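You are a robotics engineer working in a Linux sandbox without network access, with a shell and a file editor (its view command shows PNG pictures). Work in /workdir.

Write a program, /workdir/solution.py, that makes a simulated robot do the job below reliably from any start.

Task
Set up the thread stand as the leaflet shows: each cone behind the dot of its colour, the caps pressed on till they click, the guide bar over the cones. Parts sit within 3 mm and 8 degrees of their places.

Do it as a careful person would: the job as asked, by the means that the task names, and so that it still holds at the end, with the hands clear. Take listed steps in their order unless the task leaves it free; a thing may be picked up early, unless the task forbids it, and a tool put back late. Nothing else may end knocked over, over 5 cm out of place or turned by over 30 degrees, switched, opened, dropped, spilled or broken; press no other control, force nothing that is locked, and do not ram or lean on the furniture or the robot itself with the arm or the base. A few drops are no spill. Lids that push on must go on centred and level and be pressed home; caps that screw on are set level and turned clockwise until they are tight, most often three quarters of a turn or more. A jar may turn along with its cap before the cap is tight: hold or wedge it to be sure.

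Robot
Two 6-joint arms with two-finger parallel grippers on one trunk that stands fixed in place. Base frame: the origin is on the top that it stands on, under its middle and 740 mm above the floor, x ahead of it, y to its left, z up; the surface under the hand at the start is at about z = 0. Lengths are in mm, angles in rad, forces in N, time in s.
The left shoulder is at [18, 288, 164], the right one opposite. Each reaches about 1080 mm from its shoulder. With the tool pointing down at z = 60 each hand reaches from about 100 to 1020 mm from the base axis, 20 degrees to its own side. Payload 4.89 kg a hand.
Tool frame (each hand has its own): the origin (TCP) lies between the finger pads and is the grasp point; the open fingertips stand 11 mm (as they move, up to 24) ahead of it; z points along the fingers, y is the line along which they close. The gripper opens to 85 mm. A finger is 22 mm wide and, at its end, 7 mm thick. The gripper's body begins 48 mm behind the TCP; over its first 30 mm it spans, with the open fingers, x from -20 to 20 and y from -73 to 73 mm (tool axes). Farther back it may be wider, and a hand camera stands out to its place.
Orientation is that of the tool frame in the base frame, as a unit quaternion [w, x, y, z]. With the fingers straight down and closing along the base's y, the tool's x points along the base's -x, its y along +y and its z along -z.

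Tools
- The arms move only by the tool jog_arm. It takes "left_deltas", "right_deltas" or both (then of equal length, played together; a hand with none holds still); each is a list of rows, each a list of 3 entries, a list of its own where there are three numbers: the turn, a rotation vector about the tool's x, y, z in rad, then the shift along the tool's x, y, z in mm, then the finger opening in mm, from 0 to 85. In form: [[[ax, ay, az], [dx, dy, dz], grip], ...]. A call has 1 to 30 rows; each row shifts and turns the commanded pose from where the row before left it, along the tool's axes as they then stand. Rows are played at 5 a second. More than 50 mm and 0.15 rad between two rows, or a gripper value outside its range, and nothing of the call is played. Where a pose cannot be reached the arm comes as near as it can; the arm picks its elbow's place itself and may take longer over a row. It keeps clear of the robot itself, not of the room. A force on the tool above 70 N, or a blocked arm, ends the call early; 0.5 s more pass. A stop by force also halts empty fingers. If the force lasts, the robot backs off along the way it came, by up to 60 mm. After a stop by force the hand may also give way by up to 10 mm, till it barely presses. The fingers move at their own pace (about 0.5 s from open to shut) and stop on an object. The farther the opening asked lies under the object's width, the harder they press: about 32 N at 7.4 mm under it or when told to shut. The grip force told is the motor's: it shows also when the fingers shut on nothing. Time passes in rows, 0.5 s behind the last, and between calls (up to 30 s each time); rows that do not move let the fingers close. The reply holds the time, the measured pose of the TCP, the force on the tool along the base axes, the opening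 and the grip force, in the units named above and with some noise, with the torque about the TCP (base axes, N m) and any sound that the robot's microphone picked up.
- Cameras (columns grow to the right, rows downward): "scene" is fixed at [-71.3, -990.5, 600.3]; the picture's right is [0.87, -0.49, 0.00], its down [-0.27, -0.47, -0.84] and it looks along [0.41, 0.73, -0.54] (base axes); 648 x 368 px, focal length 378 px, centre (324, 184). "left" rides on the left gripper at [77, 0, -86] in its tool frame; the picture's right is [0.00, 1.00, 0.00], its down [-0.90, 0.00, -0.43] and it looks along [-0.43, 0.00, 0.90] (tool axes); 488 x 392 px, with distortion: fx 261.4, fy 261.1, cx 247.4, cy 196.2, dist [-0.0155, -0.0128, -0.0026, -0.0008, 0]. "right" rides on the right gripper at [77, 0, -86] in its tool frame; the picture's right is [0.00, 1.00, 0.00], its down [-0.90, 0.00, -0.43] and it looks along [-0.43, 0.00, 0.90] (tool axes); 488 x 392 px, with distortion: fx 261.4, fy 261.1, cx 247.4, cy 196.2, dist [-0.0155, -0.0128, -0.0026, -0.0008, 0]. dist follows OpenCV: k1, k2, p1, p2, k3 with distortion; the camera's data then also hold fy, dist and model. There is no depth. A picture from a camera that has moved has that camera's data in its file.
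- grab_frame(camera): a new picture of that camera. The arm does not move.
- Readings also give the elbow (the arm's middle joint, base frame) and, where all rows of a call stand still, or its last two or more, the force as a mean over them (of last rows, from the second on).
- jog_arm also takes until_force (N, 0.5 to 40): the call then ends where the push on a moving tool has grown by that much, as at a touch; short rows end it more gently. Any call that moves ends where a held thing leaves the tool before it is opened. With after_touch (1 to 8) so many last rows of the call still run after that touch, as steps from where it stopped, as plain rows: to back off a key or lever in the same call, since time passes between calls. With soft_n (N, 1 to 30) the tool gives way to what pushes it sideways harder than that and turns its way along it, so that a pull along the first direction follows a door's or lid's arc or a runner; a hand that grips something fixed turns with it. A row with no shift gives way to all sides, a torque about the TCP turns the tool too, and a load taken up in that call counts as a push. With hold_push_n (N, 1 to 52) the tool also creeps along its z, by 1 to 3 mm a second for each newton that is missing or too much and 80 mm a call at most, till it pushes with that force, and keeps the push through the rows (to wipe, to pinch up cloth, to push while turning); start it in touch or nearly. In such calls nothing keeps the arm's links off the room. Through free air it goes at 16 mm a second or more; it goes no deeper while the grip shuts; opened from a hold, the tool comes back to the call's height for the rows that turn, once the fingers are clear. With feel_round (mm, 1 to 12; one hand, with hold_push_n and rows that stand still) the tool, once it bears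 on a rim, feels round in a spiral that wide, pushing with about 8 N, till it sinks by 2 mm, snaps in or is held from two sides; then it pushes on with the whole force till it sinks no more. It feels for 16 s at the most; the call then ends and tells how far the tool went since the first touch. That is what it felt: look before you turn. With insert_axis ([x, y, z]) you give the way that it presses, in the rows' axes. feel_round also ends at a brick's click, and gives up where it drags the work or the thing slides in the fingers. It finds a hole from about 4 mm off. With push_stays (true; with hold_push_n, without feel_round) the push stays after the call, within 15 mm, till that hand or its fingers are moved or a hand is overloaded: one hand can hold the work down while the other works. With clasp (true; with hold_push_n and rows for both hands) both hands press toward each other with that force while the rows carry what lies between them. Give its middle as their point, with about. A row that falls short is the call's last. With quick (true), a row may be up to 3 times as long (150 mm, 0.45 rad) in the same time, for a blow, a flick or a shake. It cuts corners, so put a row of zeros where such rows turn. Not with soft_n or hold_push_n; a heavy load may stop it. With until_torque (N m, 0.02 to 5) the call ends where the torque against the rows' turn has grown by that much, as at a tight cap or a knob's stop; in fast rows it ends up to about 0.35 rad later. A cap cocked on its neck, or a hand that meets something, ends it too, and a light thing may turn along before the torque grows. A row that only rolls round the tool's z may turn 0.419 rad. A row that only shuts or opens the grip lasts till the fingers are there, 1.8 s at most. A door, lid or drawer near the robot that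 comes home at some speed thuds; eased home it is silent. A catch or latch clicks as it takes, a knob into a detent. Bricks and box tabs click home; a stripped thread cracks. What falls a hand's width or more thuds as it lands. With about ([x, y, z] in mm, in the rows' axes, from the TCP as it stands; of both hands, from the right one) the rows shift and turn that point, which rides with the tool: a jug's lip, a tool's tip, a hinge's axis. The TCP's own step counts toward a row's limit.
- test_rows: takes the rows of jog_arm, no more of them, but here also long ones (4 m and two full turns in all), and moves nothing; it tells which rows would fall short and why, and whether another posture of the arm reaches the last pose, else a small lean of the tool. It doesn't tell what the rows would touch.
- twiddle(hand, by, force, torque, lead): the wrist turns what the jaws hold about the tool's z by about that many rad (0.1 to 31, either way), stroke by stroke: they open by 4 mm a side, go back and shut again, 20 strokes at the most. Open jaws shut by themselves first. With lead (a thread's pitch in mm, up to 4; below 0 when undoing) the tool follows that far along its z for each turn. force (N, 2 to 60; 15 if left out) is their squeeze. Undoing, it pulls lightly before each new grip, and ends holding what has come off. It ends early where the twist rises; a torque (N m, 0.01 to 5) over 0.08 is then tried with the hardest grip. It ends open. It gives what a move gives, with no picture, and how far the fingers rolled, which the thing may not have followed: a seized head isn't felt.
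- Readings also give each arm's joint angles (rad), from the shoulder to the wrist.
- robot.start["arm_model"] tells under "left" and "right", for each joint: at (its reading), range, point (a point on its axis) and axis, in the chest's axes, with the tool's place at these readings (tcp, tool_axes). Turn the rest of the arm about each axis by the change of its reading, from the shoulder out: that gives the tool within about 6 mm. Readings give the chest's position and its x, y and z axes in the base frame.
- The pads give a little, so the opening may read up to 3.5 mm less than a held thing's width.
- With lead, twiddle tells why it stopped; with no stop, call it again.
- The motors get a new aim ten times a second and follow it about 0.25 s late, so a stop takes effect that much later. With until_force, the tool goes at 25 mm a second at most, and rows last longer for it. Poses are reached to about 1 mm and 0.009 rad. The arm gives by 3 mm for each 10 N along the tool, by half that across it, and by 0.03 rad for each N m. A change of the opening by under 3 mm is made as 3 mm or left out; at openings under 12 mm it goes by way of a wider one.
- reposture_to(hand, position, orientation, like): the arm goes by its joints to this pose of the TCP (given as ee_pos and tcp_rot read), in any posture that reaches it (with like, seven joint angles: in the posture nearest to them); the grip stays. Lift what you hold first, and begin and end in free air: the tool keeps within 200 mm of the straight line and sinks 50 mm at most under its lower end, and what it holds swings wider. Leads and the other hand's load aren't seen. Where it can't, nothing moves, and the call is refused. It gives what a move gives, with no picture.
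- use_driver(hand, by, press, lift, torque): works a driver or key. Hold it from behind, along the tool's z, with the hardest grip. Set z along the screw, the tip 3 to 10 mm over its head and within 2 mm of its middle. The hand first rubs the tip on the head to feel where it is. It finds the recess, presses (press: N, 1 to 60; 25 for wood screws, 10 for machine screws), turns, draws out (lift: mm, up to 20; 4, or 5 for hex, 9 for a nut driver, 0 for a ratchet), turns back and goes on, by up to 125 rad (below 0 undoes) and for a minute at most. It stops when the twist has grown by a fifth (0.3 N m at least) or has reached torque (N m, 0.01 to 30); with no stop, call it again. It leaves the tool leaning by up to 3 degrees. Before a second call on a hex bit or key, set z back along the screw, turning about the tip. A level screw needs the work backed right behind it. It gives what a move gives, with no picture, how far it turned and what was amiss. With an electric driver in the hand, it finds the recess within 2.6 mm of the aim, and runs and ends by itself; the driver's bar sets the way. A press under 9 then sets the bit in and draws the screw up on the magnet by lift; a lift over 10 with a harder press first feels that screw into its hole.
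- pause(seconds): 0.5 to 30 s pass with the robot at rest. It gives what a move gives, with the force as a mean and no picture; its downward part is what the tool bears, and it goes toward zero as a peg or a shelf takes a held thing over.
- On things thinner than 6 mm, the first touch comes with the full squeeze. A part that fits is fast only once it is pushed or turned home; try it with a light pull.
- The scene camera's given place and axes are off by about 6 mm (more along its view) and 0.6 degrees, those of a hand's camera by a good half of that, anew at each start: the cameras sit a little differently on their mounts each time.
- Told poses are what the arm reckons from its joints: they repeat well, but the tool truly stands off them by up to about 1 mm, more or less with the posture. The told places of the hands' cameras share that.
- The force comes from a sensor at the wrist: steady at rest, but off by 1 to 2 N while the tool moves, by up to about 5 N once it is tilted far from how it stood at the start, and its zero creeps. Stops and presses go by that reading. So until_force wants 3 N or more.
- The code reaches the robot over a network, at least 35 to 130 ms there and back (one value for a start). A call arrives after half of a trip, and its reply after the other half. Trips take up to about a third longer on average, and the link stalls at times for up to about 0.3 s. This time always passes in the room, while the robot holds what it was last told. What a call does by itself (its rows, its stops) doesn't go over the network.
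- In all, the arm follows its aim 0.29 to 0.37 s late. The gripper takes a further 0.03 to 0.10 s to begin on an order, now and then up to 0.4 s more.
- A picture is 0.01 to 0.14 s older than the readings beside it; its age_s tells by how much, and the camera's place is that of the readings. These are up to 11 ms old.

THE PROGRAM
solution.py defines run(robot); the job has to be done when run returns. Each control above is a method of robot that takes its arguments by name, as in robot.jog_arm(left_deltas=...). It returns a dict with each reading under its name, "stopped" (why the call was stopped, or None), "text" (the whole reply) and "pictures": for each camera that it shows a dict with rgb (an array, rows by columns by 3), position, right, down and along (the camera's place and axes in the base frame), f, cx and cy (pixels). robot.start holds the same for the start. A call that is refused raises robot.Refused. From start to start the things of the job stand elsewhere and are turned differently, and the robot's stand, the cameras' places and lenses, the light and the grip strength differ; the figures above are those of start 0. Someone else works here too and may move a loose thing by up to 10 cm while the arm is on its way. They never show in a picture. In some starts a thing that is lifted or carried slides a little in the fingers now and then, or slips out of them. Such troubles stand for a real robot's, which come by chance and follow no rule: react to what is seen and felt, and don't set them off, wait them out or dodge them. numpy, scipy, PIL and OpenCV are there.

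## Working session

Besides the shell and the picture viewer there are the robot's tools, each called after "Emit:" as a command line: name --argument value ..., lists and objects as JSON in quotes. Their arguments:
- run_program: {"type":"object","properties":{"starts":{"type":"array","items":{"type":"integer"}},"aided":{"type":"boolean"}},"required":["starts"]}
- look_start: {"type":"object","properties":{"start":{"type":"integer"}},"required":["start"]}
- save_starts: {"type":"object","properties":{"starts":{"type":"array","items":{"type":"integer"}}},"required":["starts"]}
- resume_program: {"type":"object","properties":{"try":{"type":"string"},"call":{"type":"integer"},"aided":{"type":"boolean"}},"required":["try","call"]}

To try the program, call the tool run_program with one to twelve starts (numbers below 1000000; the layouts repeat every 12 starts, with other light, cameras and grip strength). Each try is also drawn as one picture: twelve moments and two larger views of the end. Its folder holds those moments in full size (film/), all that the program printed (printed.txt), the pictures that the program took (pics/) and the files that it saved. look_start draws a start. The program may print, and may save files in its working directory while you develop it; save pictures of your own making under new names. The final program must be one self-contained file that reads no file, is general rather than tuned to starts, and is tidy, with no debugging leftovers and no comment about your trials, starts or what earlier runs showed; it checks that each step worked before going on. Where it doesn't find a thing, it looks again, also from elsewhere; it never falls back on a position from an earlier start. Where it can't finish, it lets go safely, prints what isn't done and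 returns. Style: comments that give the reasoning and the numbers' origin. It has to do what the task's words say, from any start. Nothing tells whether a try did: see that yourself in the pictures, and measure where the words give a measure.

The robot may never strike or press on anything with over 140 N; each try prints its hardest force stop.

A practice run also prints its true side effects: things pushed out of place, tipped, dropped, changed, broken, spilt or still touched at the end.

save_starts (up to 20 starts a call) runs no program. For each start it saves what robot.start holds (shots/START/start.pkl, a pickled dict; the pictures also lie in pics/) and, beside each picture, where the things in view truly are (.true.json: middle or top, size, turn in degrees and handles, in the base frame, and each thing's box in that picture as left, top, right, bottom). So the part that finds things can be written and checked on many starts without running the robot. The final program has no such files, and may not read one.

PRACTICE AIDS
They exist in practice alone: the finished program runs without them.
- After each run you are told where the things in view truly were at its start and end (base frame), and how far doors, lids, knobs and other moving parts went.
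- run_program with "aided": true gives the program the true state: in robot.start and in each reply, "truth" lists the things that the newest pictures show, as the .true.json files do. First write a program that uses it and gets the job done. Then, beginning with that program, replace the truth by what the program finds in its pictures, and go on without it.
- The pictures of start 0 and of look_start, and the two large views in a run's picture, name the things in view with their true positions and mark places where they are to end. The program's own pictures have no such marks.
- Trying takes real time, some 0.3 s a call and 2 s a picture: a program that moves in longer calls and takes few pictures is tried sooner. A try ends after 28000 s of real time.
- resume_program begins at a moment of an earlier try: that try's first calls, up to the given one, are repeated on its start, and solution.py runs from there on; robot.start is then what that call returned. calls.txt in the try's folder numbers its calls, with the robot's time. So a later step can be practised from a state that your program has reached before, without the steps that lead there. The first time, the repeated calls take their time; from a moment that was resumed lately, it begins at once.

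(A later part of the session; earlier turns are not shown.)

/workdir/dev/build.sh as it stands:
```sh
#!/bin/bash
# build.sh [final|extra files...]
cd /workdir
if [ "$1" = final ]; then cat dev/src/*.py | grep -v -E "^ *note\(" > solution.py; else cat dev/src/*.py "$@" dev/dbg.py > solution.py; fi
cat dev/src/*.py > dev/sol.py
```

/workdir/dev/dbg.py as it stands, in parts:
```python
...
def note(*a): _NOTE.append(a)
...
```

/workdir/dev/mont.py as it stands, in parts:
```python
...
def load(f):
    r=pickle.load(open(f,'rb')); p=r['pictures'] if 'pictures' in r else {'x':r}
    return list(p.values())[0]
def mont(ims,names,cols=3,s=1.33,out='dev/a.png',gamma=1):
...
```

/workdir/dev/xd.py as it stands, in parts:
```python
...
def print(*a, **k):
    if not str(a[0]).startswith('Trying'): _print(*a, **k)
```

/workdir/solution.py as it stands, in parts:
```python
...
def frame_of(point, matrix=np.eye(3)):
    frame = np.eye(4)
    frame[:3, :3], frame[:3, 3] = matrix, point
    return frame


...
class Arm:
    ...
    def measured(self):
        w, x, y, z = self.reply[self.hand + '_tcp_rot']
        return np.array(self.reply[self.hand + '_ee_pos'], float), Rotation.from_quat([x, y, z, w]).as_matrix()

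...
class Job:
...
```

```bash
cd /workdir; cat dev/mont.py; cat dev/xr52.py; cat dev/xs.py; echo ----; cat dev/xd.py; echo ----; cat dev/tr.py; echo ---; cat dev/lg.py; echo; grep -n grab runs/040_start82/calls.txt | awk '{print $1,$2}' | tr '\n' ';' | cut -c1-2500
```

```text
import sys,pickle,numpy as np,cv2
def load(f):
    r=pickle.load(open(f,'rb')); p=r['pictures'] if 'pictures' in r else {'x':r}
    return list(p.values())[0]
def mont(ims,names,cols=3,s=1.33,out='dev/a.png',gamma=1):
    T=[]
    for im,n in zip(ims,names):
        im=np.ascontiguousarray(im)
        if gamma!=1: im=(255*(im/255.)**gamma).astype(np.uint8)
        im=cv2.resize(im,None,fx=s,fy=s,interpolation=cv2.INTER_CUBIC)
        cv2.putText(im,n,(4,16),0,.55,(255,255,0),1); T.append(im)
    H=max(t.shape[0] for t in T);W=max(t.shape[1] for t in T)
    T=[np.pad(t,((0,H-t.shape[0]),(0,W-t.shape[1]),(0,0))) for t in T]
    while len(T)%cols: T.append(T[0]*0)
    cv2.imwrite(out,np.vstack([np.hstack(T[i:i+cols]) for i in range(0,len(T),cols)])[...,::-1])
if __name__=='__main__':
    d,out,cols,s=sys.argv[1:5]; names=sys.argv[5:]
    mont([load(f'{d}/{n}.pkl')['rgb'] for n in names],names,int(cols),float(s),out)

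_S = {'places': [[328.6617647058824, 143.16176470588235, 0.0], [402.7710843373494, 323.65060240963857, 0.0], [322.3613445378151, 207.00840336134453, 0.0], [216.8181818181818, 363.0568181818182, 0.0], [328.1666666666667, -316.6448087431694, 0.0], [102.39255499153977, -134.32318104906938, 0.0], [194.58661417322836, 127.36614173228347, 0.0], [148.05188679245282, -224.12264150943398, 0.0], [215.046875, -368.25, 0.0], [505.30457933972315, -403.86474973375925, 0.0], [304.27748691099475, -543.1884816753927, 0.0], [128.1390977443609, -15.714285714285714, 0.0], [217.41496598639458, -436.9608843537415, 0.0], [401.31912568306007, -352.3092896174863, 0.0], [430.1127167630058, 144.89884393063585, 0.0], [452.9012738853503, 227.51910828025478, 0.0], [268.0, -100.0, 0.0], [549.0213815789474, -515.6118421052631, 0.0], [549.0213815789474, -515.6118421052631, 6.0]], 'arms': [([-1.1732948274733077, 0.8773026328978232, -4.071500432101146, 0.0062612183459479056, 0.0016543224570354403, 0.009297103003628357], [-0.16275882720947266, 0.08653783798217773], 4.690521240234375), ([-2.0979007255554576, 2.277973306854649, -8.940076005524746, -0.0016581060772961611, -0.0007602987098086073, 0.0025276452793413255], [-0.23384523391723633, 0.14057397842407227], 4.778161525726318)], 'active': 1, 'stand': ('stand', [[0.9969054325318518, -0.07861016848017494, 0.0, 328.1544265379438], [0.07861016848017494, 0.9969054325318518, 0.0, -88.49802801457838], [0.0, 0.0, 1.0, -0.10912880603460427], [0.0, 0.0, 0.0, 1.0]]), 'leaflet': ('leaflet', [[0.9432245967991786, -0.3321556261649452, 0.0, 559.0], [0.3321556261649452, 0.9432245967991786, 0.0, -147.5], [0.0, 0.0, 1.0, 0.0], [0.0, 0.0, 0.0, 1.0]]), 'colours': [6, 4, 5, 7], 'loose': [('bar', [[1.0, 0.0, 0.0, 268.0], [0.0, 1.0, 0.0, -100.50003051757812], [0.0, 0.0, 1.0, 0.0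], [0.0, 0.0, 0.0, 1.0]]), ('block', [[0.8660254037844387, -0.49999999999999994, 0.0, 549.0229508196721], [0.49999999999999994, 0.8660254037844387, 0.0, -514.8229508196721], [0.0, 0.0, 1.0, 0.0], [0.0, 0.0, 0.0, 1.0]]), ('mast', [[0.8660254037844387, -0.49999999999999994, 0.0, 549.0229508196721], [0.49999999999999994, 0.8660254037844387, 0.0, -514.8229508196721], [0.0, 0.0, 1.0, 6.0], [0.0, 0.0, 0.0, 1.0]])], 'fitted': [(('pad', (43.0, -127.5)), ('pad', [[0.9999999999999999, 1.1367102010453234e-17, 0.0, 43.0], [2.497079958645444e-18, 1.0, 0.0, -127.50000000000001], [0.0, 0.0, 1.0, 18.0], [0.0, 0.0, 0.0, 1.0]])), (('pad', (43.0, -42.5)), ('pad', [[1.0, -6.2491427935295455e-18, 0.0, 42.99999999999994], [-1.5001375309992515e-17, 0.9999999999999999, 0.0, -42.499999999999986], [0.0, 0.0, 1.0, 18.0], [0.0, 0.0, 0.0, 1.0]])), (('pad', (43.0, 42.5)), ('pad', [[1.0, -4.3490496223092705e-18, 0.0, 43.0], [-9.348620152262822e-18, 1.0000000000000002, 0.0, 42.500000000000014], [0.0, 0.0, 1.0, 18.0], [0.0, 0.0, 0.0, 1.0]])), (('pad', (43.0, 127.5)), ('pad', [[1.0, -3.654167469760499e-18, 0.0, 43.00000000000006], [-3.654167469760499e-18, 1.0, 0.0, 127.5], [0.0, 0.0, 1.0, 18.0], [0.0, 0.0, 0.0, 1.0]])), (('holder', (43.0, -127.5)), ('holder', [[0.9999999999999999, -4.9679117221808044e-18, 0.0, 43.0], [-8.765061794353433e-18, 1.0, 0.0, -127.50000000000001], [0.0, 0.0, 1.0, 27.0], [0.0, 0.0, 0.0, 1.0]])), (('holder', (43.0, -42.5)), ('holder', [[1.0, -8.808143109166875e-18, 0.0, 43.0], [1.232486356397611e-18, 0.9999999999999999, 0.0, -42.5], [0.0, 0.0, 1.0, 27.0], [0.0, 0.0, 0.0, 1.0]])), (('holder', (43.0, 42.5)), ('holder', [[1.0000000000000002, -7.519249934151367e-18, 0.0, 43.00000000000006], [6.35853787366309e-18, 1.0, 0.0, 42.500000000000014], [0.0, 0.0, 1.0, 27.0], [0.0, 0.0, 0.0, 1.0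]])), (('holder', (43.0, 127.5)), ('holder', [[1.0, 3.321297774556103e-18, 0.0, 43.0], [7.27484499694437e-18, 1.0, 0.0, 127.50000000000001], [0.0, 0.0, 1.0, 27.0], [0.0, 0.0, 0.0, 1.0]])), (('blue', (43.0, -127.5)), ('blue', [[1.0, 8.808777252570412e-19, 0.0, 43.0], [8.808777252570412e-19, 0.9999999999999999, 0.0, -127.50000000000003], [0.0, 0.0, 1.0, 31.0], [0.0, 0.0, 0.0, 1.0]])), (('red', (43.0, -42.5)), ('red', [[0.9999999999999999, 3.077391721943303e-18, 0.0, 43.0], [8.121956686782155e-18, 1.0, 0.0, -42.500000000000014], [0.0, 0.0, 1.0, 31.0], [0.0, 0.0, 0.0, 1.0]])), (('green', (43.0, 42.5)), ('green', [[1.0, 5.695194521112683e-18, 0.0, 43.0], [-3.1916563511230933e-18, 0.9999999999999999, 0.0, 42.5], [0.0, 0.0, 1.0, 31.0], [0.0, 0.0, 0.0, 1.0]])), (('yellow', (43.0, 127.5)), ('yellow', [[1.0, -3.025888699403889e-18, 0.0, 43.0], [6.564731516666184e-19, 1.0, 0.0, 127.49999999999999], [0.0, 0.0, 1.0, 31.0], [0.0, 0.0, 0.0, 1.0]])), (('cap', (43.0, -127.5)), ('cap', [[0.9999999999999999, -2.1470223063738613e-19, 0.0, 43.00000000000006], [8.653211602197222e-18, 1.0, 0.0, -127.5], [0.0, 0.0, 1.0, 137.0], [0.0, 0.0, 0.0, 1.0]])), (('cap', (43.0, -42.5)), ('cap', [[1.0000000000000002, -2.865485146091937e-18, 0.0, 43.00000000000006], [-7.916093690672546e-18, 1.0, 0.0, -42.499999999999986], [0.0, 0.0, 1.0, 137.0], [0.0, 0.0, 0.0, 1.0]])), (('cap', (43.0, 42.5)), ('cap', [[1.0, 3.3947160986726564e-18, 0.0, 43.0], [-1.5430018436770878e-17, 1.0, 0.0, 42.500000000000014], [0.0, 0.0, 1.0, 137.0], [0.0, 0.0, 0.0, 1.0]])), (('cap', (43.0, 127.5)), ('cap', [[1.0, 2.4505064263554666e-18, 0.0, 42.99999999999994], [-6.27697547527983e-18, 0.9999999999999999, 0.0, 127.49999999999999], [0.0, 0.0, 1.0, 137.0], [0.0, 0.0, 0.0, 1.0]]))]}
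def _ready(j, *a):
    T = lambda t: t and Thing(t[0], np.array(t[1]))
    for a, (m, t, l) in zip(j.arms, _S['arms']): a.mount, a.table_tint, a.table_light = np.array(m), np.array(t, np.float32), l
    j.active = j.arms[_S['active']]; j.stand = T(_S['stand']); j.leaflet = T(_S['leaflet']); j.colours = _S['colours']
    j.loose = [T(t) for t in _S['loose']]; j.fitted = {k: T(t) for k, t in _S['fitted']}
    j.table = cv2.convexHull(np.float32([(0, -650), (700, -650), (700, 550), (0, 550)]))
Job.get_ready = _ready
_fit = Job.fit
class _End(BaseException): pass
def _fit2(j, kind, place):
    if len(j.fitted) >= 18: raise Trouble('end of test')
    if (kind, place) not in j.fitted: _fit(j, kind, place)
Job.fit = _fit2
SEED=int(__import__('time').time()) % 1000; MODES='rrt'; KINDS='mast bar'
----

# test: let each part go once on its way, to practise the recovery
_enter = Job.enter; _done = set(); _rng = np.random.default_rng(SEED)
def _enter2(j, arm, place):
    kind = arm.load.kind
    if (kind, place) in _done or kind not in KINDS: return _enter(j, arm, place)
    _done.add((kind, place)); mode = _rng.choice(list(MODES))
    a = _rng.uniform(0, 6.28); r = _rng.uniform(4, 14) if mode == 'h' else 0
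    q = j.pose_for_load(arm, placed(j.stand.frame, (place[0] + r * np.cos(a), place[1] + r * np.sin(a), ENTRY[kind] + 35)), j.stand.yaw)
    if mode == 'r':
        path = j.route(arm, q); arm.follow([raised(arm.q, _rng.uniform(0, 1) * (path[0][2] - arm.q[2]))]); arm.grip(arm.hold.opening)
    elif mode == 'h':
        j.travel(arm, q); arm.grip(arm.hold.opening)
    else:
        path = j.route(arm, q); arm.follow(path[:1])
        rows = arm.rows(path[1:-1][:30]); R = rows[arm.hand + '_deltas']; k = int(len(R) * _rng.uniform(0.15, 0.85))
        del R[k + 2:]
        for row in R[k:]: row[2] = arm.hold.opening
        arm.reply = j.robot.jog_arm(**rows); arm.point, arm.axes = arm.measured(); arm.opening = arm.hold.opening
    arm.grip(arm.opening); j.robot.pause(seconds=2)
    raise Trouble(f'dropped {mode}')
Job.enter = _enter2
_print = print
def print(*a, **k):
    if not str(a[0]).startswith('Trying'): _print(*a, **k)
----
# trace a run: python3 dev/tr.py RUN [from to] [-v]
from lg import *
import sol as S
np.set_printoptions(linewidth=200,suppress=True,precision=1)
a=[x for x in sys.argv[1:] if x[0]!='-']; V='-v' in sys.argv
L=load(a[0]); lo=int(a[1]) if len(a)>1 else 0; hi=int(a[2]) if len(a)>2 else 1e9
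def f(x):
    if isinstance(x,np.ndarray):
        if x.shape==(4,4): return f"[{x[0,3]:.1f} {x[1,3]:.1f} {x[2,3]:.1f} lean {np.degrees(x[0,2]):.1f} {np.degrees(x[1,2]):.1f}]"
        return str(np.round(x,3).tolist())
    if isinstance(x,(float,np.floating)): return f'{x:.2f}'
    return str(x)
for n,k,kw,r,notes in L['log']:
    if not lo<=n<=hi: continue
    for t in notes: print(n,'  #',*[f(x) for x in t if x is not None and not isinstance(x,dict)])
    if k=='jog_arm':
        h='left' if 'left_deltas' in kw else 'right'; rows=kw[h+'_deltas']
        heard=[l for l in r['text'].split('\n') if 'heard' in l or 'leant' in l]
        if V or r['stopped'] or heard:
            print(n,f"t{r['t']:.0f}",h[0],len(rows),'g',rows[-1][2],np.array(r[h+'_ee_pos']),'w',r[h+'_width'],'gf',r[h+'_gripper_force'],'F',np.array(r[h+'_contact_force']),(r['stopped'] or '')[:70],*heard)
    elif V and k=='grab_frame': print(n,'pic')
---
import pickle,sys,glob,numpy as np,cv2
sys.path.insert(0,'/workdir/dev'); sys.path.insert(0,'/workdir')
from mont import mont
def load(run):
    f=glob.glob(f'/workdir/runs/{run}*/log.pkl')[0]
    return pickle.load(open(f,'rb'))
def pics(L):
    """list of dict(n,hand,pic,reading,truth,note)"""
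    last=L['start']; out=[]
    for n,k,kw,r,note in L['log']:
        if k=='jog_arm': last=r
        if k=='grab_frame': out.append(dict(n=n,hand=kw['camera'],pic=r['pictures'][kw['camera']],reading=last,truth=r.get('truth',[]),note=note))
    return out
if __name__=='__main__':
    P=pics(load(sys.argv[1])); cols=int(sys.argv[2]); s=float(sys.argv[3])
    if len(sys.argv)>4:
        a=sys.argv[4:]; 
        want=set(sum([list(range(int(x.split('-')[0]),int(x.split('-')[-1])+1)) for x in a],[]))
        P=[p for p in P if p['n'] in want]
    mont([p['pic']['rgb'] for p in P],[f"{p['n']} {p['hand'][0]}" for p in P],cols,s,'/workdir/dev/a.png')

7:7 13.3;10:10 15.7;13:13 18.1;16:16 21.0;19:19 23.1;24:24 29.3;27:27 31.6;30:30 34.0;33:33 36.9;36:36 39.1;39:39 46.2;42:42 50.4;45:45 53.3;48:48 55.9;51:51 58.1;56:56 69.7;59:59 73.9;62:62 76.8;65:65 79.4;68:68 82.5;71:71 90.3;74:74 95.6;80:80 105.4;85:85 111.3;89:89 114.8;97:97 120.1;100:100 124.2;106:106 132.9;111:111 138.8;115:115 142.7;223:223 160.2;226:226 164.4;232:232 173.6;237:237 179.5;241:241 183.6;244:244 188.4;247:247 192.6;254:254 202.5;259:259 208.4;263:263 211.9;278:278 222.7;281:281 226.7;285:285 234.2;288:288 236.5;291:291 238.9;294:294 241.8;297:297 244.0;303:303 251.7;306:306 254.1;309:309 256.4;312:312 259.4;315:315 261.6;318:318 270.5;328:328 281.6;336:336 285.5;339:339 289.1;342:342 295.0;345:345 303.9;348:348 307.5;351:351 311.6;354:354 315.8;357:357 326.9;360:360 331.1;366:366 339.7;371:371 345.6;376:376 354.0;379:379 358.9;382:382 362.9;388:388 371.5;393:393 377.3;398:398 385.8;473:473 400.8;476:476 405.0;483:483 417.5;488:488 423.4;493:493 432.5;497:497 437.4;500:500 439.8;503:503 442.1;506:506 445.1;509:509 447.2;515:515 455.4;518:518 457.8;521:521 460.1;524:524 463.1;527:527 465.2;530:530 472.0;540:540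 481.2;543:543 484.6;546:546 488.2;549:549 492.4;552:552 496.6;555:555 505.9;558:558 509.5;561:561 513.7;564:564 517.9;567:567 528.9;570:570 531.2;573:573 533.6;576:576 536.6;579:579 538.8;584:584 544.8;587:587 547.1;590:590 549.5;593:593 552.5;596:596 554.6;599:599 561.4;609:609 570.3;617:617 574.2;620:620 577.8;623:623 583.8;626:626 591.9;629:629 595.4;632:632 599.6;635:635 603.8;638:638 614.2;641:641 616.5;644:644 618.8;647:647 621.8;650:650 624.1;655:655 630.0;658:658 632.4;661:661 634.7;664:664 637.9;667:667 640.0;670:670 646.6;680:680 655.9;683:683 659.2;686:686 662.8;689:689 667.0;692:692 671.2;695:695 679.5;698:698 683.1;701:701 687.3;704:704 691.5;707:707 703.1;710:710 705.4;713:713 707.7;716:716 710.7;719:719 713.0;724:724 719.1;727:727 721.4;730:730 723.8;733:733 727.0;736:736 729.1;739:739 735.5;749:749 744.8;752:752 748.1;755:755 751.7;758:758 755.9;761:761 760.1;764:764 769.0;767:767 772.6;770:770 776.9;773:773 781.0;776:776 793.4;779:779 795.7;782:782 798.1;785:785 801.0;788:788 803.4;793:793 809.2;796:796 811.6;799:799 813.9;802:802 817.1;805:805 819.3;808:808 825.7;818:818 835.0;825:825 839.8;828:828 844.1;831:831 848.3;834:834 856.3;837:837 859.9;840:840 864.1;843:843 868.3;846:846 879.8;849:849 882.1;852:852 884.5;855:855 887.7;858:858 889.8;863:863 896.0;866:866 898.4;869:869 900.8;872:872 903.7;875:875 906.1;
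```

```bash
cd /workdir; cat > dev/pm.py <<'EOF'
# pm.py RUN cols scale lo-hi ... : montage of a run's own pictures
import sys,glob,os,cv2,numpy as np
sys.path.insert(0,'/workdir/dev')
from mont import mont
d=glob.glob(f'/workdir/runs/{sys.argv[1]}*')[0]
want=set(sum([list(range(int(x.split('-')[0]),int(x.split('-')[-1])+1)) for x in sys.argv[4:]],[]))
F=sorted((int(os.path.basename(f).split('_')[0]),f) for f in glob.glob(d+'/pics/*.png'))
F=[(n,f) for n,f in F if n in want]
mont([cv2.imread(f)[...,::-1] for n,f in F],[os.path.basename(f)[:-4] for n,f in F],int(sys.argv[2]),float(sys.argv[3]),'/workdir/dev/a.png')
print([n for n,f in F])
EOF
ls runs/040_start82/pics/*.png | sed 's/.*\///; s/.png//' | sort -n | tr '\n' ' ' | cut -c1-1500; python3 dev/pm.py 040_start82 4 0.7 480-570
```

```text
000_left 000_right 000_scene 009_left 012_left 015_left 019_left 022_left 028_right 031_right 034_right 038_right 041_right 045_right 049_right 052_right 056_right 059_right 066_left 069_left 073_left 076_left 080_left 084_left 088_left 095_left 101_left 106_left 115_left 118_left 125_left 131_left 136_left 246_left 249_left 256_left 262_left 266_left 269_left 273_left 281_left 286_left 290_left 306_right 309_right 314_right 317_right 320_right 323_right 326_right 333_left 336_left 339_left 343_left 346_left 349_left 360_right 368_right 371_right 375_right 378_right 381_right 385_right 388_right 391_right 395_right 401_right 406_right 412_right 415_right 418_right 425_right 430_right 435_right 511_right 514_right 522_right 527_right 532_right 536_right 540_right 543_right 546_right 549_right 555_left 558_left 561_left 565_left 568_left 571_left 581_right 584_right 588_right 591_right 594_right 597_right 600_right 603_right 607_right 610_right 613_right 616_right 619_right 622_right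 628_left 631_left 634_left 637_left 640_left 643_left 653_right 662_right 665_right 668_right 671_right 674_right 677_right 680_right 684_right 687_right 690_right 693_right 696_right 701_left 704_left 707_left 710_left 713_left 717_left 727_right 730_right 733_right 736_right 739_right 743_right 746_right 749_right 752_right 755_right 758_right 761_right 764_right 767_right 773_left 776_left 779_left 782_left 785_left 788_left 798_right 801_right 804_right 807_right 811_right 814_right 817_right 8
[511, 514, 522, 527, 532, 536, 540, 543, 546, 549, 555, 558, 561, 565, 568]
```

View /workdir/dev/a.png

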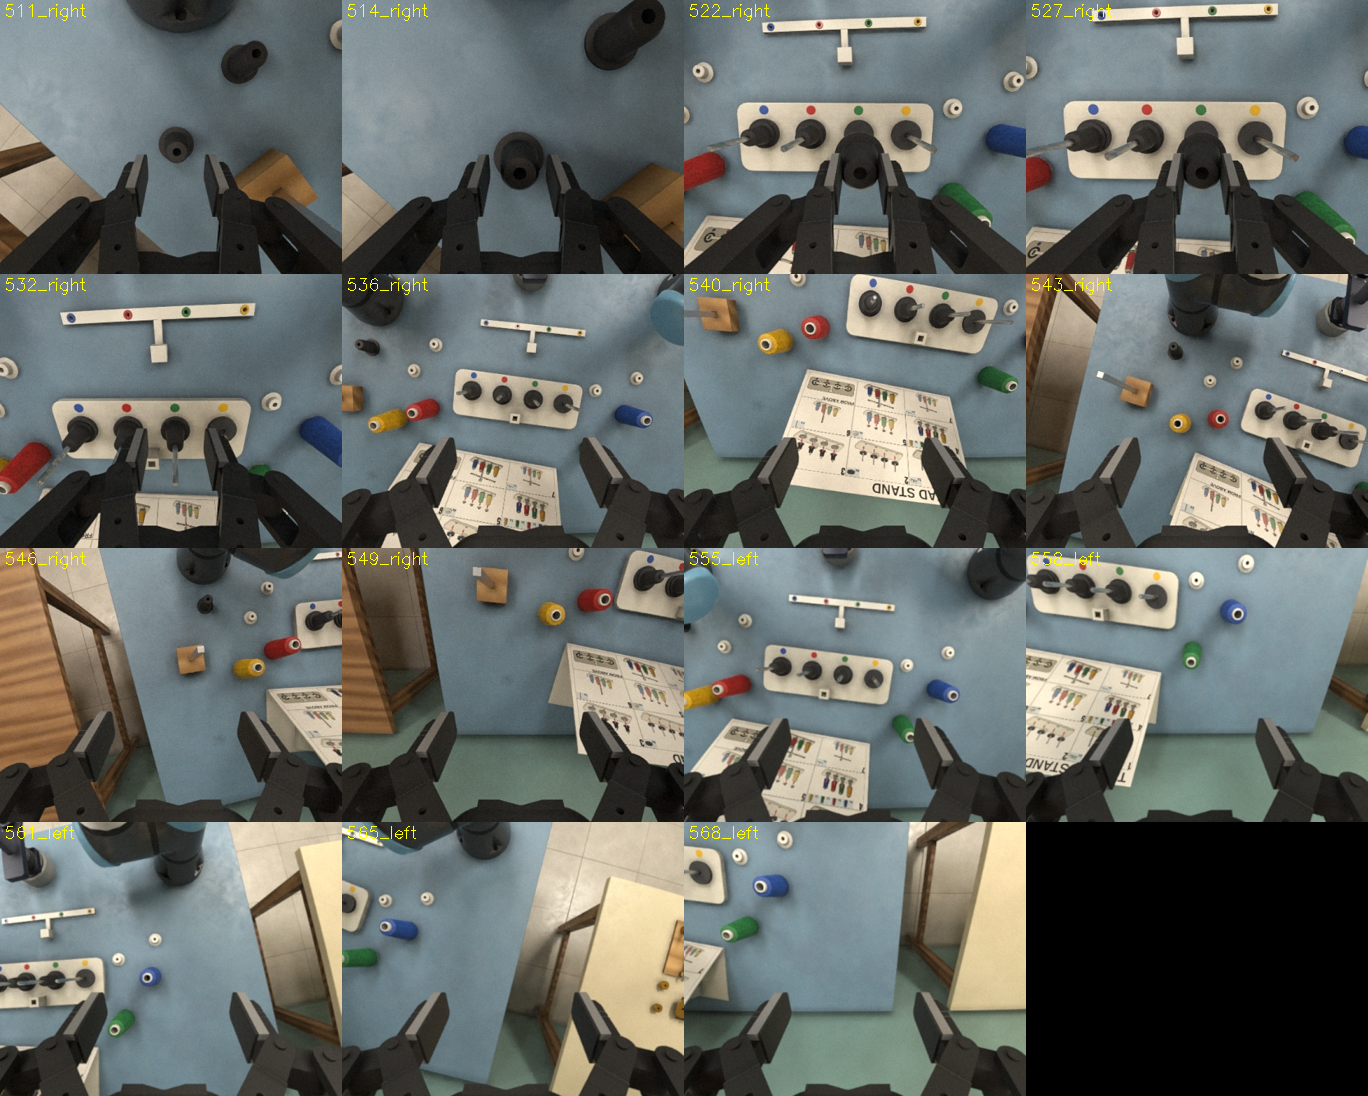

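```bash
cd /workdir; python3 dev/pm.py 040_start82 4 0.7 306-309 360-395 581-603
```

```text
[306, 309, 360, 368, 371, 375, 378, 381, 385, 388, 391, 395, 581, 584, 588, 591, 594, 597, 600, 603]
```

View /workdir/dev/a.png

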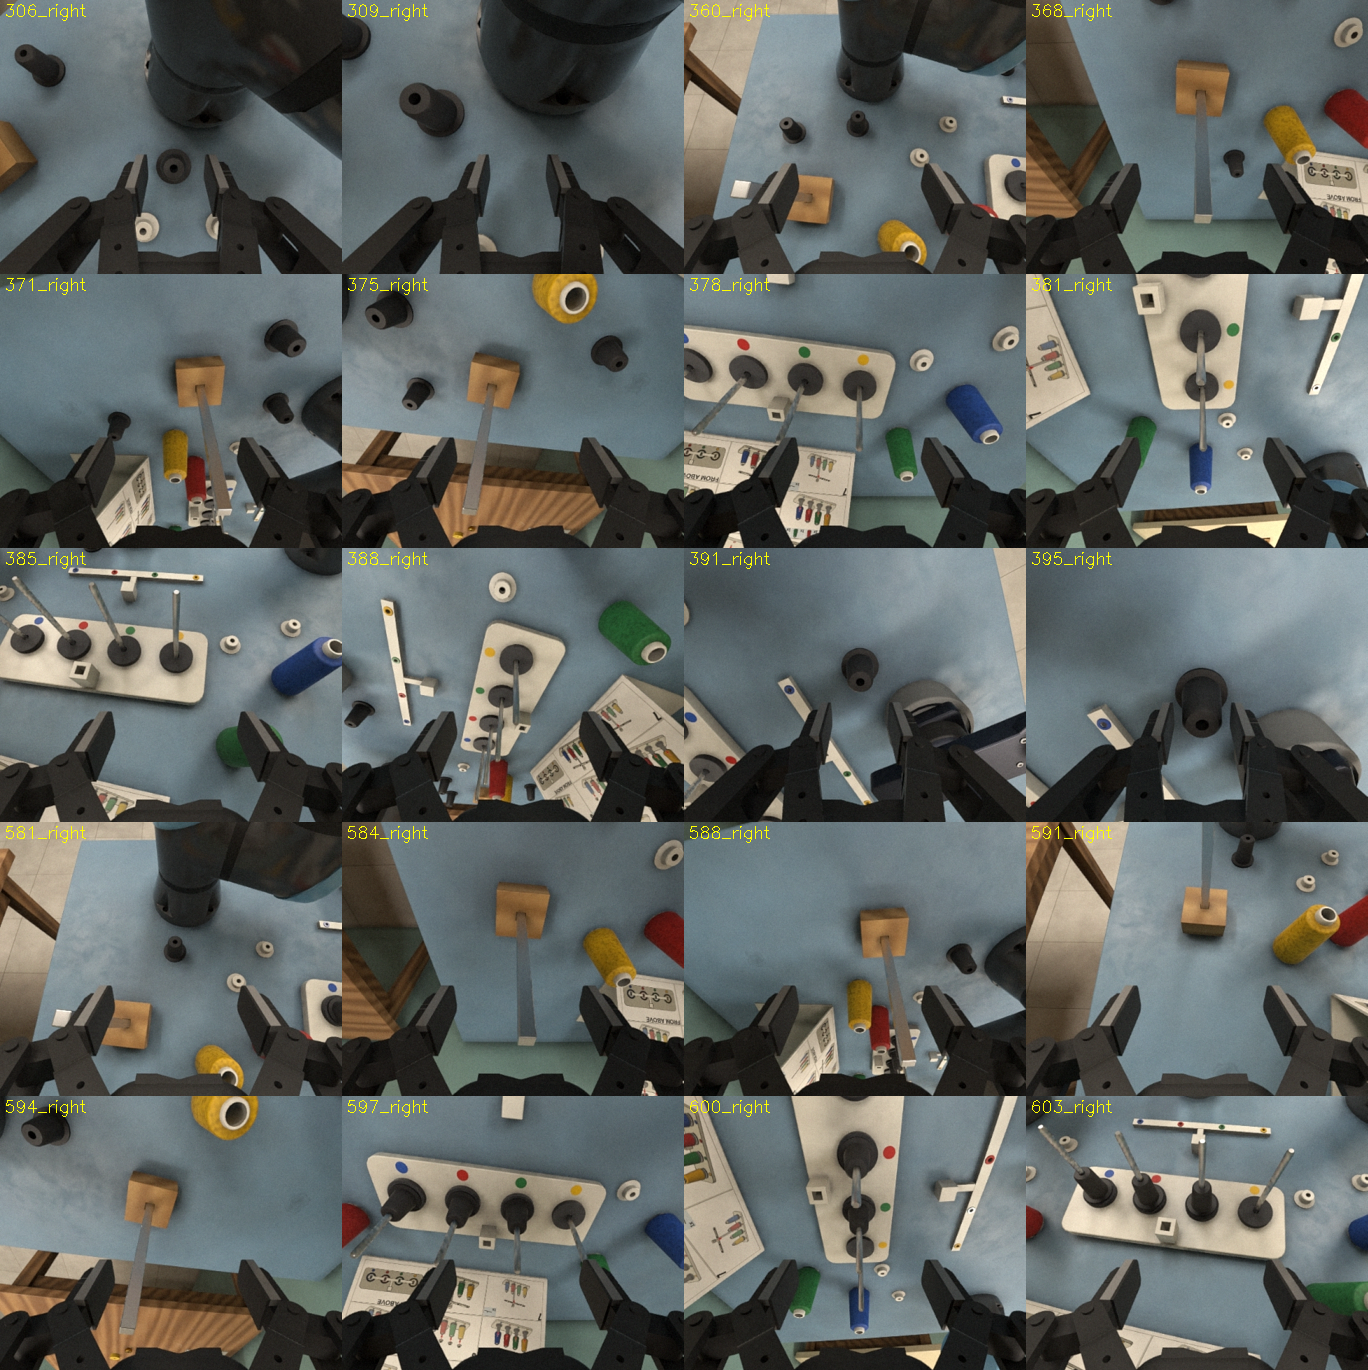

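```bash
cd /workdir; ls runs/040_start75/pics/*.png | sed 's/.*\///; s/.png//' | sort -n | awk -F_ '$1>560' | tr '\n' ' '; echo; ls runs/040_start75/film; tail -3 runs/040_start75/calls.txt;  grep -c . runs/040_start75/calls.txt; cat runs/040_start75/printed.txt | head -20
```

```text
562_left 566_left 569_left 582_left 585_left 588_left 592_left 595_left 601_right 604_right 607_right 610_right 613_right 616_right 619_right 622_right 631_right 634_right 637_right 640_right 643_right 649_left 652_left 655_left 658_left 661_left 665_left 670_right 673_right 676_right 679_right 682_right 697_right 700_right 703_right 706_right 709_right 715_left 718_left 721_left 724_left 727_left 731_left 736_right 739_right 747_right 750_right 753_right 756_right 759_right 765_left 768_left 772_left 775_left 778_left 781_left 786_right 789_right 792_right 795_right 802_right 805_right 808_right 812_right 815_right 827_right 830_right 833_right 836_right 839_right 845_left 848_left 851_left 855_left 858_left 861_left 866_right 869_right 872_right 875_right 880_left 892_right 895_right 899_right 902_right 905_right 918_right 921_right 924_right 927_right 930_right 936_left 939_left 943_left 946_left 949_left 952_left 957_right 960_right 968_right 971_right 974_right 977_right 980_right 986_left 989_left 992_left 995_left 999_left 1002_left 1007_right 1010_right 1013_right 1016_right 1021_left 1028_right 1031_right 1034_right 1037_right 1052_right 1056_right 1069_right 1072_right 1075_right 1078_right 1081_right 1087_left 1090_left 1093_left 1096_left 1099_left 1102_left 1108_right 1111_right 
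00_0s.png
01_41s.png
02_98s.png
03_144s.png
04_227s.png
05_317s.png
06_500s.png
07_692s.png
08_854s.png
09_1001s.png
10_1233s.png
11_1380s.png
1054 1376.6 s jog_arm
1055 1376.7 s test_rows
1056 1380.2 s jog_arm
1056
Trying again: the mast slipped out of the fingers.
Trying again: the mast had fallen and is stood up first.
Trying again: the fingers shut to 0.0 mm on the mast.
Trying again: the mast had fallen and is stood up first.
Trying again: the fingers shut to 0.0 mm on the mast.
Trying again: the mast slipped out of the fingers.
Trying again: the mast had fallen and is stood up first.
Trying again: the fingers shut to 0.0 mm on the mast.
Trying again: the mast had fallen and is stood up first.
Trying again: the fingers shut to 0.0 mm on the mast.
Not done: the mast could not be fitted. Still to fit: mast, bar
```

```bash
cd /workdir; python3 dev/pm.py 040_start75 4 0.7 670-682 736-739 786-815 957-960
```

```text
[670, 673, 676, 679, 682, 736, 739, 786, 789, 792, 795, 802, 805, 808, 812, 815, 957, 960]
```

View /workdir/dev/a.png

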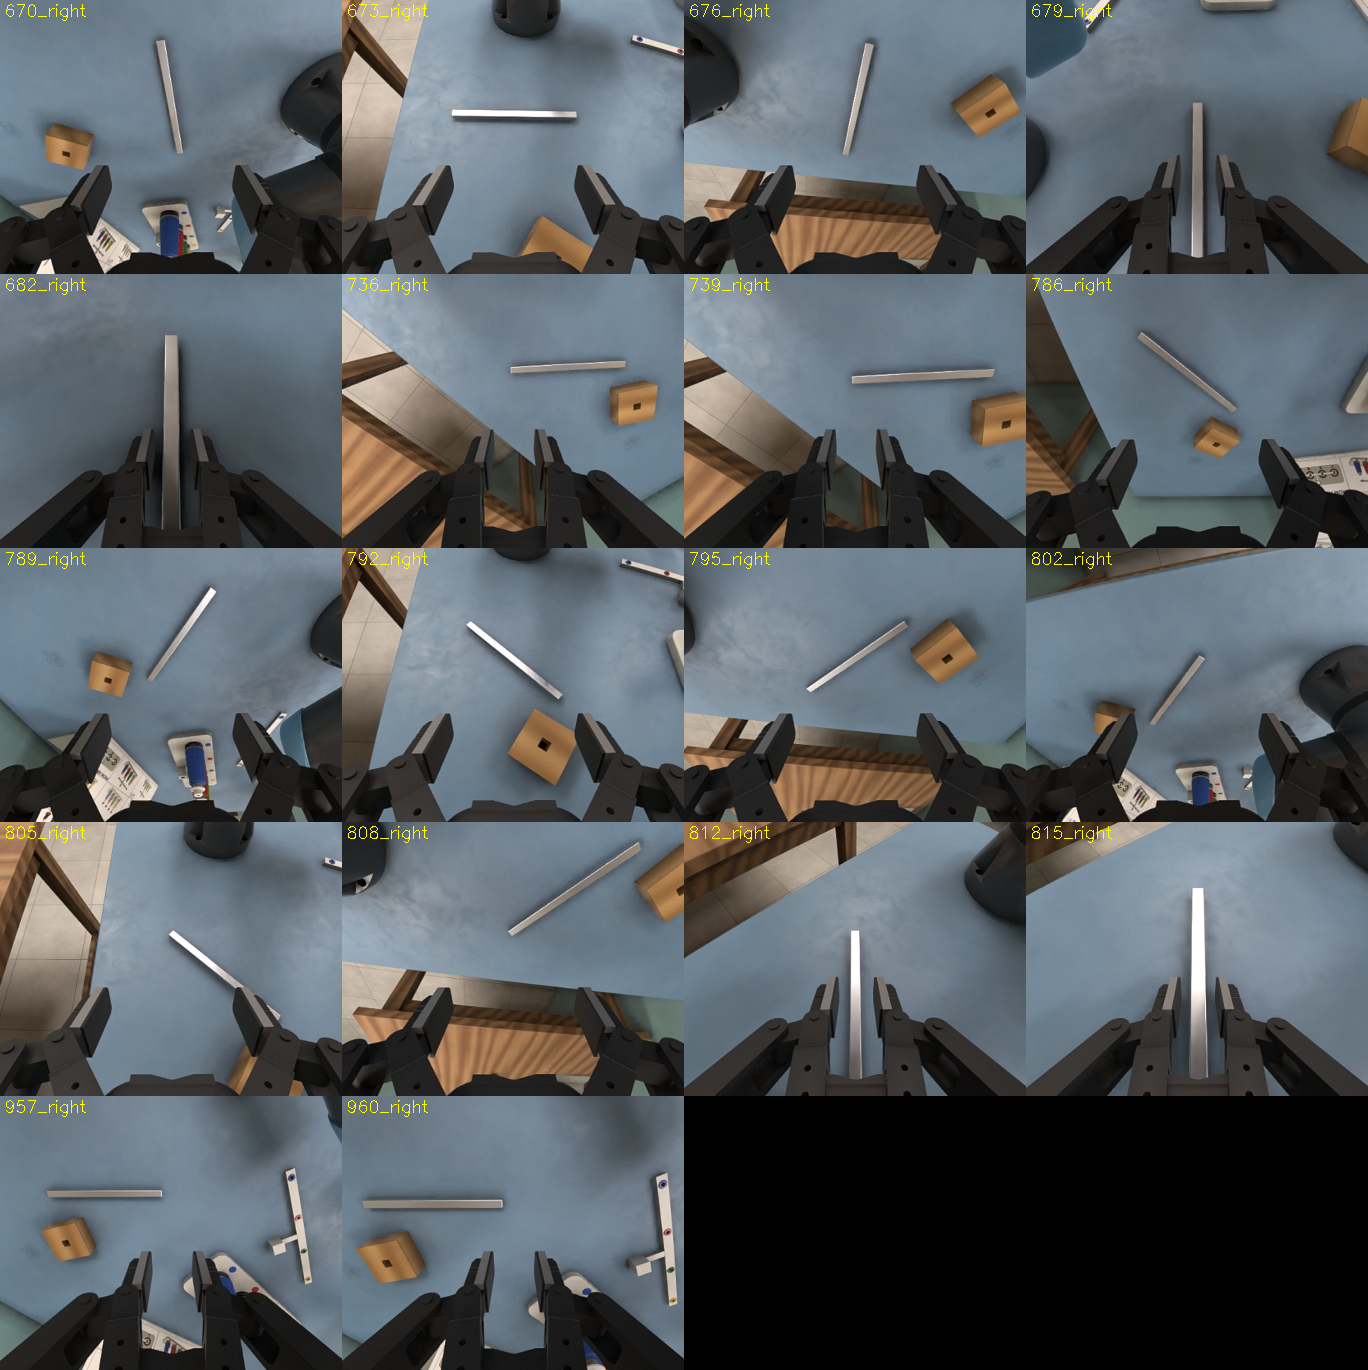

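```bash
cd /workdir; cp solution.py dev/final_040.py; cat > dev/xm.py <<'EOF'

# test: pictures round each setting down of the mast
_let_go = Job.let_go
def _let_go2(j, arm):
    is_mast = arm.load.kind == 'mast'
    if is_mast:
        note('before', 'mast', frame_of(*arm.measured()) @ arm.load.frame, arm.q)
        j.robot.grab_frame(camera='scene'); j.robot.grab_frame(camera=arm.hand)
    _let_go(j, arm)
    if is_mast:
        j.robot.grab_frame(camera='scene'); j.robot.grab_frame(camera=arm.hand)
Job.let_go = _let_go2
TRIES = 6
EOF
dev/build.sh dev/xm.py
```

```text
(no output)
```

Emit:
run_program --starts '[75]' --aided true

```text
start 75: the program ran to its end; ended at 737 s after 555 calls; force stops 0; side effects: none; picture: runs/041_start75/film.png
truly, at the start (base frame, mm): thread stand base middle [390.0, 21.0, 74.0], turned -88.0 degrees; felt pad middle [194.0, 419.0, 5.0], turned -10.0 degrees; cone holder middle [408.0, -201.0, 24.0], turned 84.0 degrees; yellow thread cone middle [413.0, -355.0, 53.0], turned -119.0 degrees; felt pad middle [335.0, 412.0, 5.0], turned 12.0 degrees; cone holder middle [449.0, -558.0, 24.0], turned 130.0 degrees; green thread cone middle [429.0, 252.0, 53.0], turned -160.0 degrees; felt pad middle [511.0, 80.0, 5.0], turned 2.0 degrees; cone holder middle [278.0, -373.0, 24.0], turned -165.0 degrees; red thread cone middle [510.0, -222.0, 53.0], turned -74.0 degrees; felt pad middle [159.0, 237.0, 5.0], turned 75.0 degrees; cone holder middle [390.0, -480.0, 24.0], turned 33.0 degrees; blue thread cone middle [545.0, 322.0, 53.0], turned -123.0 degrees; square mast middle [526.0, -400.0, 111.0], turned -122.0 degrees; thread guide bar middle [218.0, -77.0, 13.0], turned -111.0 degrees; spool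 cap middle [265.0, 264.0, 8.0], turned -71.0 degrees
truly, at the end (base frame, mm): thread stand base middle [390.0, 21.0, 74.0], turned -88.0 degrees; felt pad middle [378.0, 148.0, 22.0], turned -13.0 degrees; cone holder middle [385.0, -107.0, 50.0], turned 76.0 degrees; yellow thread cone middle [379.0, 146.0, 83.0], turned -117.0 degrees; felt pad middle [381.0, 63.0, 22.0], turned -3.0 degrees; green thread cone middle [381.0, 63.0, 83.0], turned -158.0 degrees; felt pad middle [386.0, -106.0, 22.0], turned 19.0 degrees; cone holder middle [384.0, -21.0, 50.0], turned -164.0 degrees; red thread cone middle [385.0, -21.0, 83.0], turned -72.0 degrees; felt pad middle [384.0, -22.0, 22.0], turned 91.0 degrees; blue thread cone middle [385.0, -107.0, 83.0], turned -121.0 degrees; square mast middle [435.0, 22.0, 123.0], turned -88.0 degrees; thread guide bar middle [407.0, 21.0, 220.0], turned -88.0 degrees; spool cap middle [379.0, 148.0, 145.0], turned -67.0 degrees; spool cap middle [386.0, -107.0, 145.0], turned -89.0 degrees; spool cap middle [381.0, 63.0, 145.0], turned -94.0 degrees
Trying again: the pad is not where it was.
The thread stand is set up.
cpu 38
```

```bash
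cd /workdir; cat dev/res.py; python3 dev/tr.py 041_start75 480 560 | cut -c1-220; grep -n grab runs/040_start75/calls.txt | awk '{print $1}' | cut -d: -f1 > /tmp/g.txt; ls runs/040_start75/pics/*.png | sed 's/.*\///; s/.png//' | sort -n | tail -n +4 > /tmp/p.txt; paste /tmp/g.txt /tmp/p.txt | awk '$1>500 && $1<720' | tr '\n\t' ';='
```

```text
# res.py RUN STEP : replays a try offline up to the start of step STEP (0..17), writes dev/xr.py, prints the call to resume from
import sys,pickle,glob,importlib.util,base64,io,contextlib
sys.path.insert(0,'/workdir/dev')
from lg import load
FIRST=[]
class Stop(BaseException): pass
class Fake:
    class Refused(Exception): pass
    def __init__(s,L): s.start=L['start']; s.log=L['log']; s.n=0
    def __getattr__(s,k):
        def call(**kw):
            n,kk,_,r,_=s.log[s.n]
            if kk!=k: print('replay diverges at',n,kk,k); raise Stop
            s.n+=1; return r
        return call
def module(run):
    f=glob.glob(f'/workdir/runs/{run}*/solution.py')[0]
    sp=importlib.util.spec_from_file_location('old',f); m=importlib.util.module_from_spec(sp); sys.modules['old']=m; sp.loader.exec_module(m); return m
def snap(j):
    T=lambda t: t and (t.kind,t.frame.tolist())
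    return dict(places=FIRST,arms=[(a.mount.tolist(),a.table_tint.tolist(),float(a.table_light)) for a in j.arms],active=j.arms.index(j.active),
        stand=T(j.stand),leaflet=T(j.leaflet),colours=[int(c) for c in j.colours],loose=[T(t) for t in j.loose],fitted=[((k[0],tuple(map(float,k[1]))),T(t)) for k,t in j.fitted.items()])
XR='''
_S = %r
def _ready(j, *a):
    T = lambda t: t and Thing(t[0], np.array(t[1]))
    for a, (m, t, l) in zip(j.arms, _S['arms']): a.mount, a.table_tint, a.table_light = np.array(m), np.array(t, np.float32), l
    j.active = j.arms[_S['active']]; j.stand = T(_S['stand']); j.leaflet = T(_S['leaflet']); j.colours = _S['colours']
    j.loose = [T(t) for t in _S['loose']]; j.fitted = {k: T(t) for k, t in _S['fitted']}
    j.table = cv2.convexHull(np.float32([(0, -650), (700, -650), (700, 550), (0, 550)]))
Job.get_ready = _ready
_fit = Job.fit
class _End(BaseException): pass
def _fit2(j, kind, place):
    if len(j.fitted) >= %d: raise Trouble('end of test')
    if (kind, place) not in j.fitted: _fit(j, kind, place)
Job.fit = _fit2
'''
if __name__=='__main__':
    run,step=sys.argv[1],int(sys.argv[2]); end=int(sys.argv[3]) if len(sys.argv)>3 else 18
    L=load(run); m=module(run); F=Fake(L); fit=m.Job.fit
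    def hook(j,*a):
        if not FIRST: FIRST.extend(t.point.tolist() for t in j.loose)
        if len(j.fitted)==step:
            open('/workdir/dev/xr.py','w').write(XR%(snap(j),end))
            n=F.n
            while L['log'][n-1][1]!='jog_arm': n-=1
            print('resume at call',n); raise Stop
        return fit(j,*a)
    m.Job.fit=hook
    try: m._run(F)
    except Stop: pass
480   # check cap [381.7 63.4 137.3 lean 0.0 0.0] 0.91
483   # locate cap [266.7 264.3 0.0 lean 0.0 0.0] 0.91
492   # load cap [380.0 148.8 185.1 lean 0.1 0.1] [-0.726, 0.76, -0.462, 0.002] 0.90
497   # load cap [379.3 148.4 142.4 lean 0.2 0.1] [0.595, 0.133, -0.288, 0.003] 0.88
497 t667 l 14 g 0.0 [379.2 147.7 166.1] w 20.5 gf 30.7 F [2.3 0.2 1.2] stopped in row 11 (left hand): the force on the tool changed by as muc heard: snap
498   # seat cap 0.01 1
502   # check cap [379.1 148.1 137.3 lean 0.0 0.0] 0.91
507   # locate block [527.7 -399.5 0.0 lean 0.0 0.0] 0.88
507   # hole mast 0.86
516   # load mast [437.7 22.8 86.2 lean 0.1 0.0] [-1.259, 0.376, -0.237, 0.003] 0.88
521   # load mast [437.6 23.3 45.5 lean 0.3 0.1] [-0.522, 0.09, -0.126, 0.002] 0.71
522 t700 r 11 g 0.0 [436.9  22.9 202.5] w 11.9 gf 30.7 F [-0.6 -0.2  1.2] stopped in row 8 (right hand): the force on the tool changed by as muc
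523   # seat mast -0.12 0
523   # before mast [437.7 23.0 18.3 lean 0.3 0.1] [436.9, 22.9, 202.5, 0.028, 0.004]
531   # hole mast 0.89
534   # locate bar [243.3 -85.6 0.0 lean 0.0 0.0] 0.98
543   # load bar [437.1 25.4 263.6 lean -0.2 -0.1] [-0.023, 0.861, -0.637, -0.003] 0.89
548   # load bar [437.2 23.2 221.1 lean -0.4 -0.1] [-0.071, -0.186, -0.09, -0.004] 0.88
549 t728 r 11 g 0.0 [437.9  22.9 238.6] w 24.1 gf 30.7 F [-0.4  0.1  1.3] stopped in row 7 (right hand): the force on the tool changed by as muc
550   # seat bar 1.35 0
554   # check bar [432.5 23.4 208.5 lean -4.0 -0.1] 0.66
503=550_left;506=553_left;509=556_left;512=559_left;515=562_left;518=566_left;521=569_left;534=582_left;537=585_left;540=588_left;543=592_left;546=595_left;552=601_right;555=604_right;558=607_right;561=610_right;564=613_right;567=616_right;570=619_right;573=622_right;581=631_right;584=634_right;587=637_right;590=640_right;593=643_right;599=649_left;602=652_left;605=655_left;608=658_left;611=661_left;614=665_left;619=670_right;622=673_right;625=676_right;628=679_right;631=682_right;645=697_right;648=700_right;651=703_right;654=706_right;657=709_right;663=715_left;666=718_left;669=721_left;672=724_left;675=727_left;678=731_left;683=736_right;686=739_right;694=747_right;697=750_right;700=753_right;703=756_right;706=759_right;712=765_left;715=768_left;718=772_left;
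```

```bash
cd /workdir; python3 dev/res.py 041_start75 16 17; cp dev/xr.py dev/xr75.py; sed -n 574,582p runs/040_start75/calls.txt; dev/build.sh dev/xr75.py dev/xm.py
```

```text
Trying again: the pad is not where it was.
resume at call 500
574 765.5 s jog_arm
575 766.8 s jog_arm
576 768.0 s jog_arm
577 769.6 s jog_arm
578 769.7 s test_rows
579 773.6 s jog_arm
580 775.3 s jog_arm
581 775.3 s grab_frame
582 775.5 s test_rows
```

Emit:
resume_program --try "040_start75" --call 580 --aided true

```text
start 75: the program ran to its end; ended at 1226 s after 381 calls; force stops 0; side effects: none; picture: runs/042_start75/film.png
truly, at the start (base frame, mm): thread stand base middle [390.0, 21.0, 74.0], turned -88.0 degrees; felt pad middle [194.0, 419.0, 5.0], turned -10.0 degrees; cone holder middle [408.0, -201.0, 24.0], turned 84.0 degrees; yellow thread cone middle [413.0, -355.0, 53.0], turned -119.0 degrees; felt pad middle [335.0, 412.0, 5.0], turned 12.0 degrees; cone holder middle [449.0, -558.0, 24.0], turned 130.0 degrees; green thread cone middle [429.0, 252.0, 53.0], turned -160.0 degrees; felt pad middle [511.0, 80.0, 5.0], turned 2.0 degrees; cone holder middle [278.0, -373.0, 24.0], turned -165.0 degrees; red thread cone middle [510.0, -222.0, 53.0], turned -74.0 degrees; felt pad middle [159.0, 237.0, 5.0], turned 75.0 degrees; cone holder middle [390.0, -480.0, 24.0], turned 33.0 degrees; blue thread cone middle [545.0, 322.0, 53.0], turned -123.0 degrees; square mast middle [526.0, -400.0, 111.0], turned -122.0 degrees; thread guide bar middle [218.0, -77.0, 13.0], turned -111.0 degrees; spool cap middle [265.0, 264.0, 8.0], turned -71.0 degrees
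truly, at the end (base frame, mm): thread stand base middle [390.0, 21.0, 74.0], turned -88.0 degrees; felt pad middle [379.0, 148.0, 22.0], turned -13.0 degrees; yellow thread cone middle [379.0, 148.0, 83.0], turned -118.0 degrees; felt pad middle [380.0, 62.0, 22.0], turned 2.0 degrees; green thread cone middle [382.0, 64.0, 83.0], turned -158.0 degrees; felt pad middle [385.0, -107.0, 22.0], turned 13.0 degrees; red thread cone middle [384.0, -23.0, 83.0], turned -72.0 degrees; felt pad middle [383.0, -22.0, 22.0], turned 85.0 degrees; blue thread cone middle [385.0, -108.0, 83.0], turned -121.0 degrees; square mast middle [437.0, 22.0, 123.0], turned 2.0 degrees; thread guide bar middle [218.0, -77.0, 13.0], turned -111.0 degrees; spool cap middle [379.0, 148.0, 145.0], turned -67.0 degrees; spool cap middle [386.0, -107.0, 145.0], turned -90.0 degrees; spool cap middle [381.0, 63.0, 145.0], turned -94.0 degrees; spool cap middle [383.0, -22.0, 145.0], turned -109.0 degrees; mast holder middle [526.0, -400.0, 18.0], turned -122.0 degrees
Trying again: the mast is not in its block.
Trying again: the mast had fallen and is stood up first.
Trying again: the fingers shut to 0.0 mm on the mast.
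Trying again: the mast slipped out of the fingers.
Trying again: the mast had fallen and is stood up first.
Not done: end of test. Still to fit: bar
cpu 35
```

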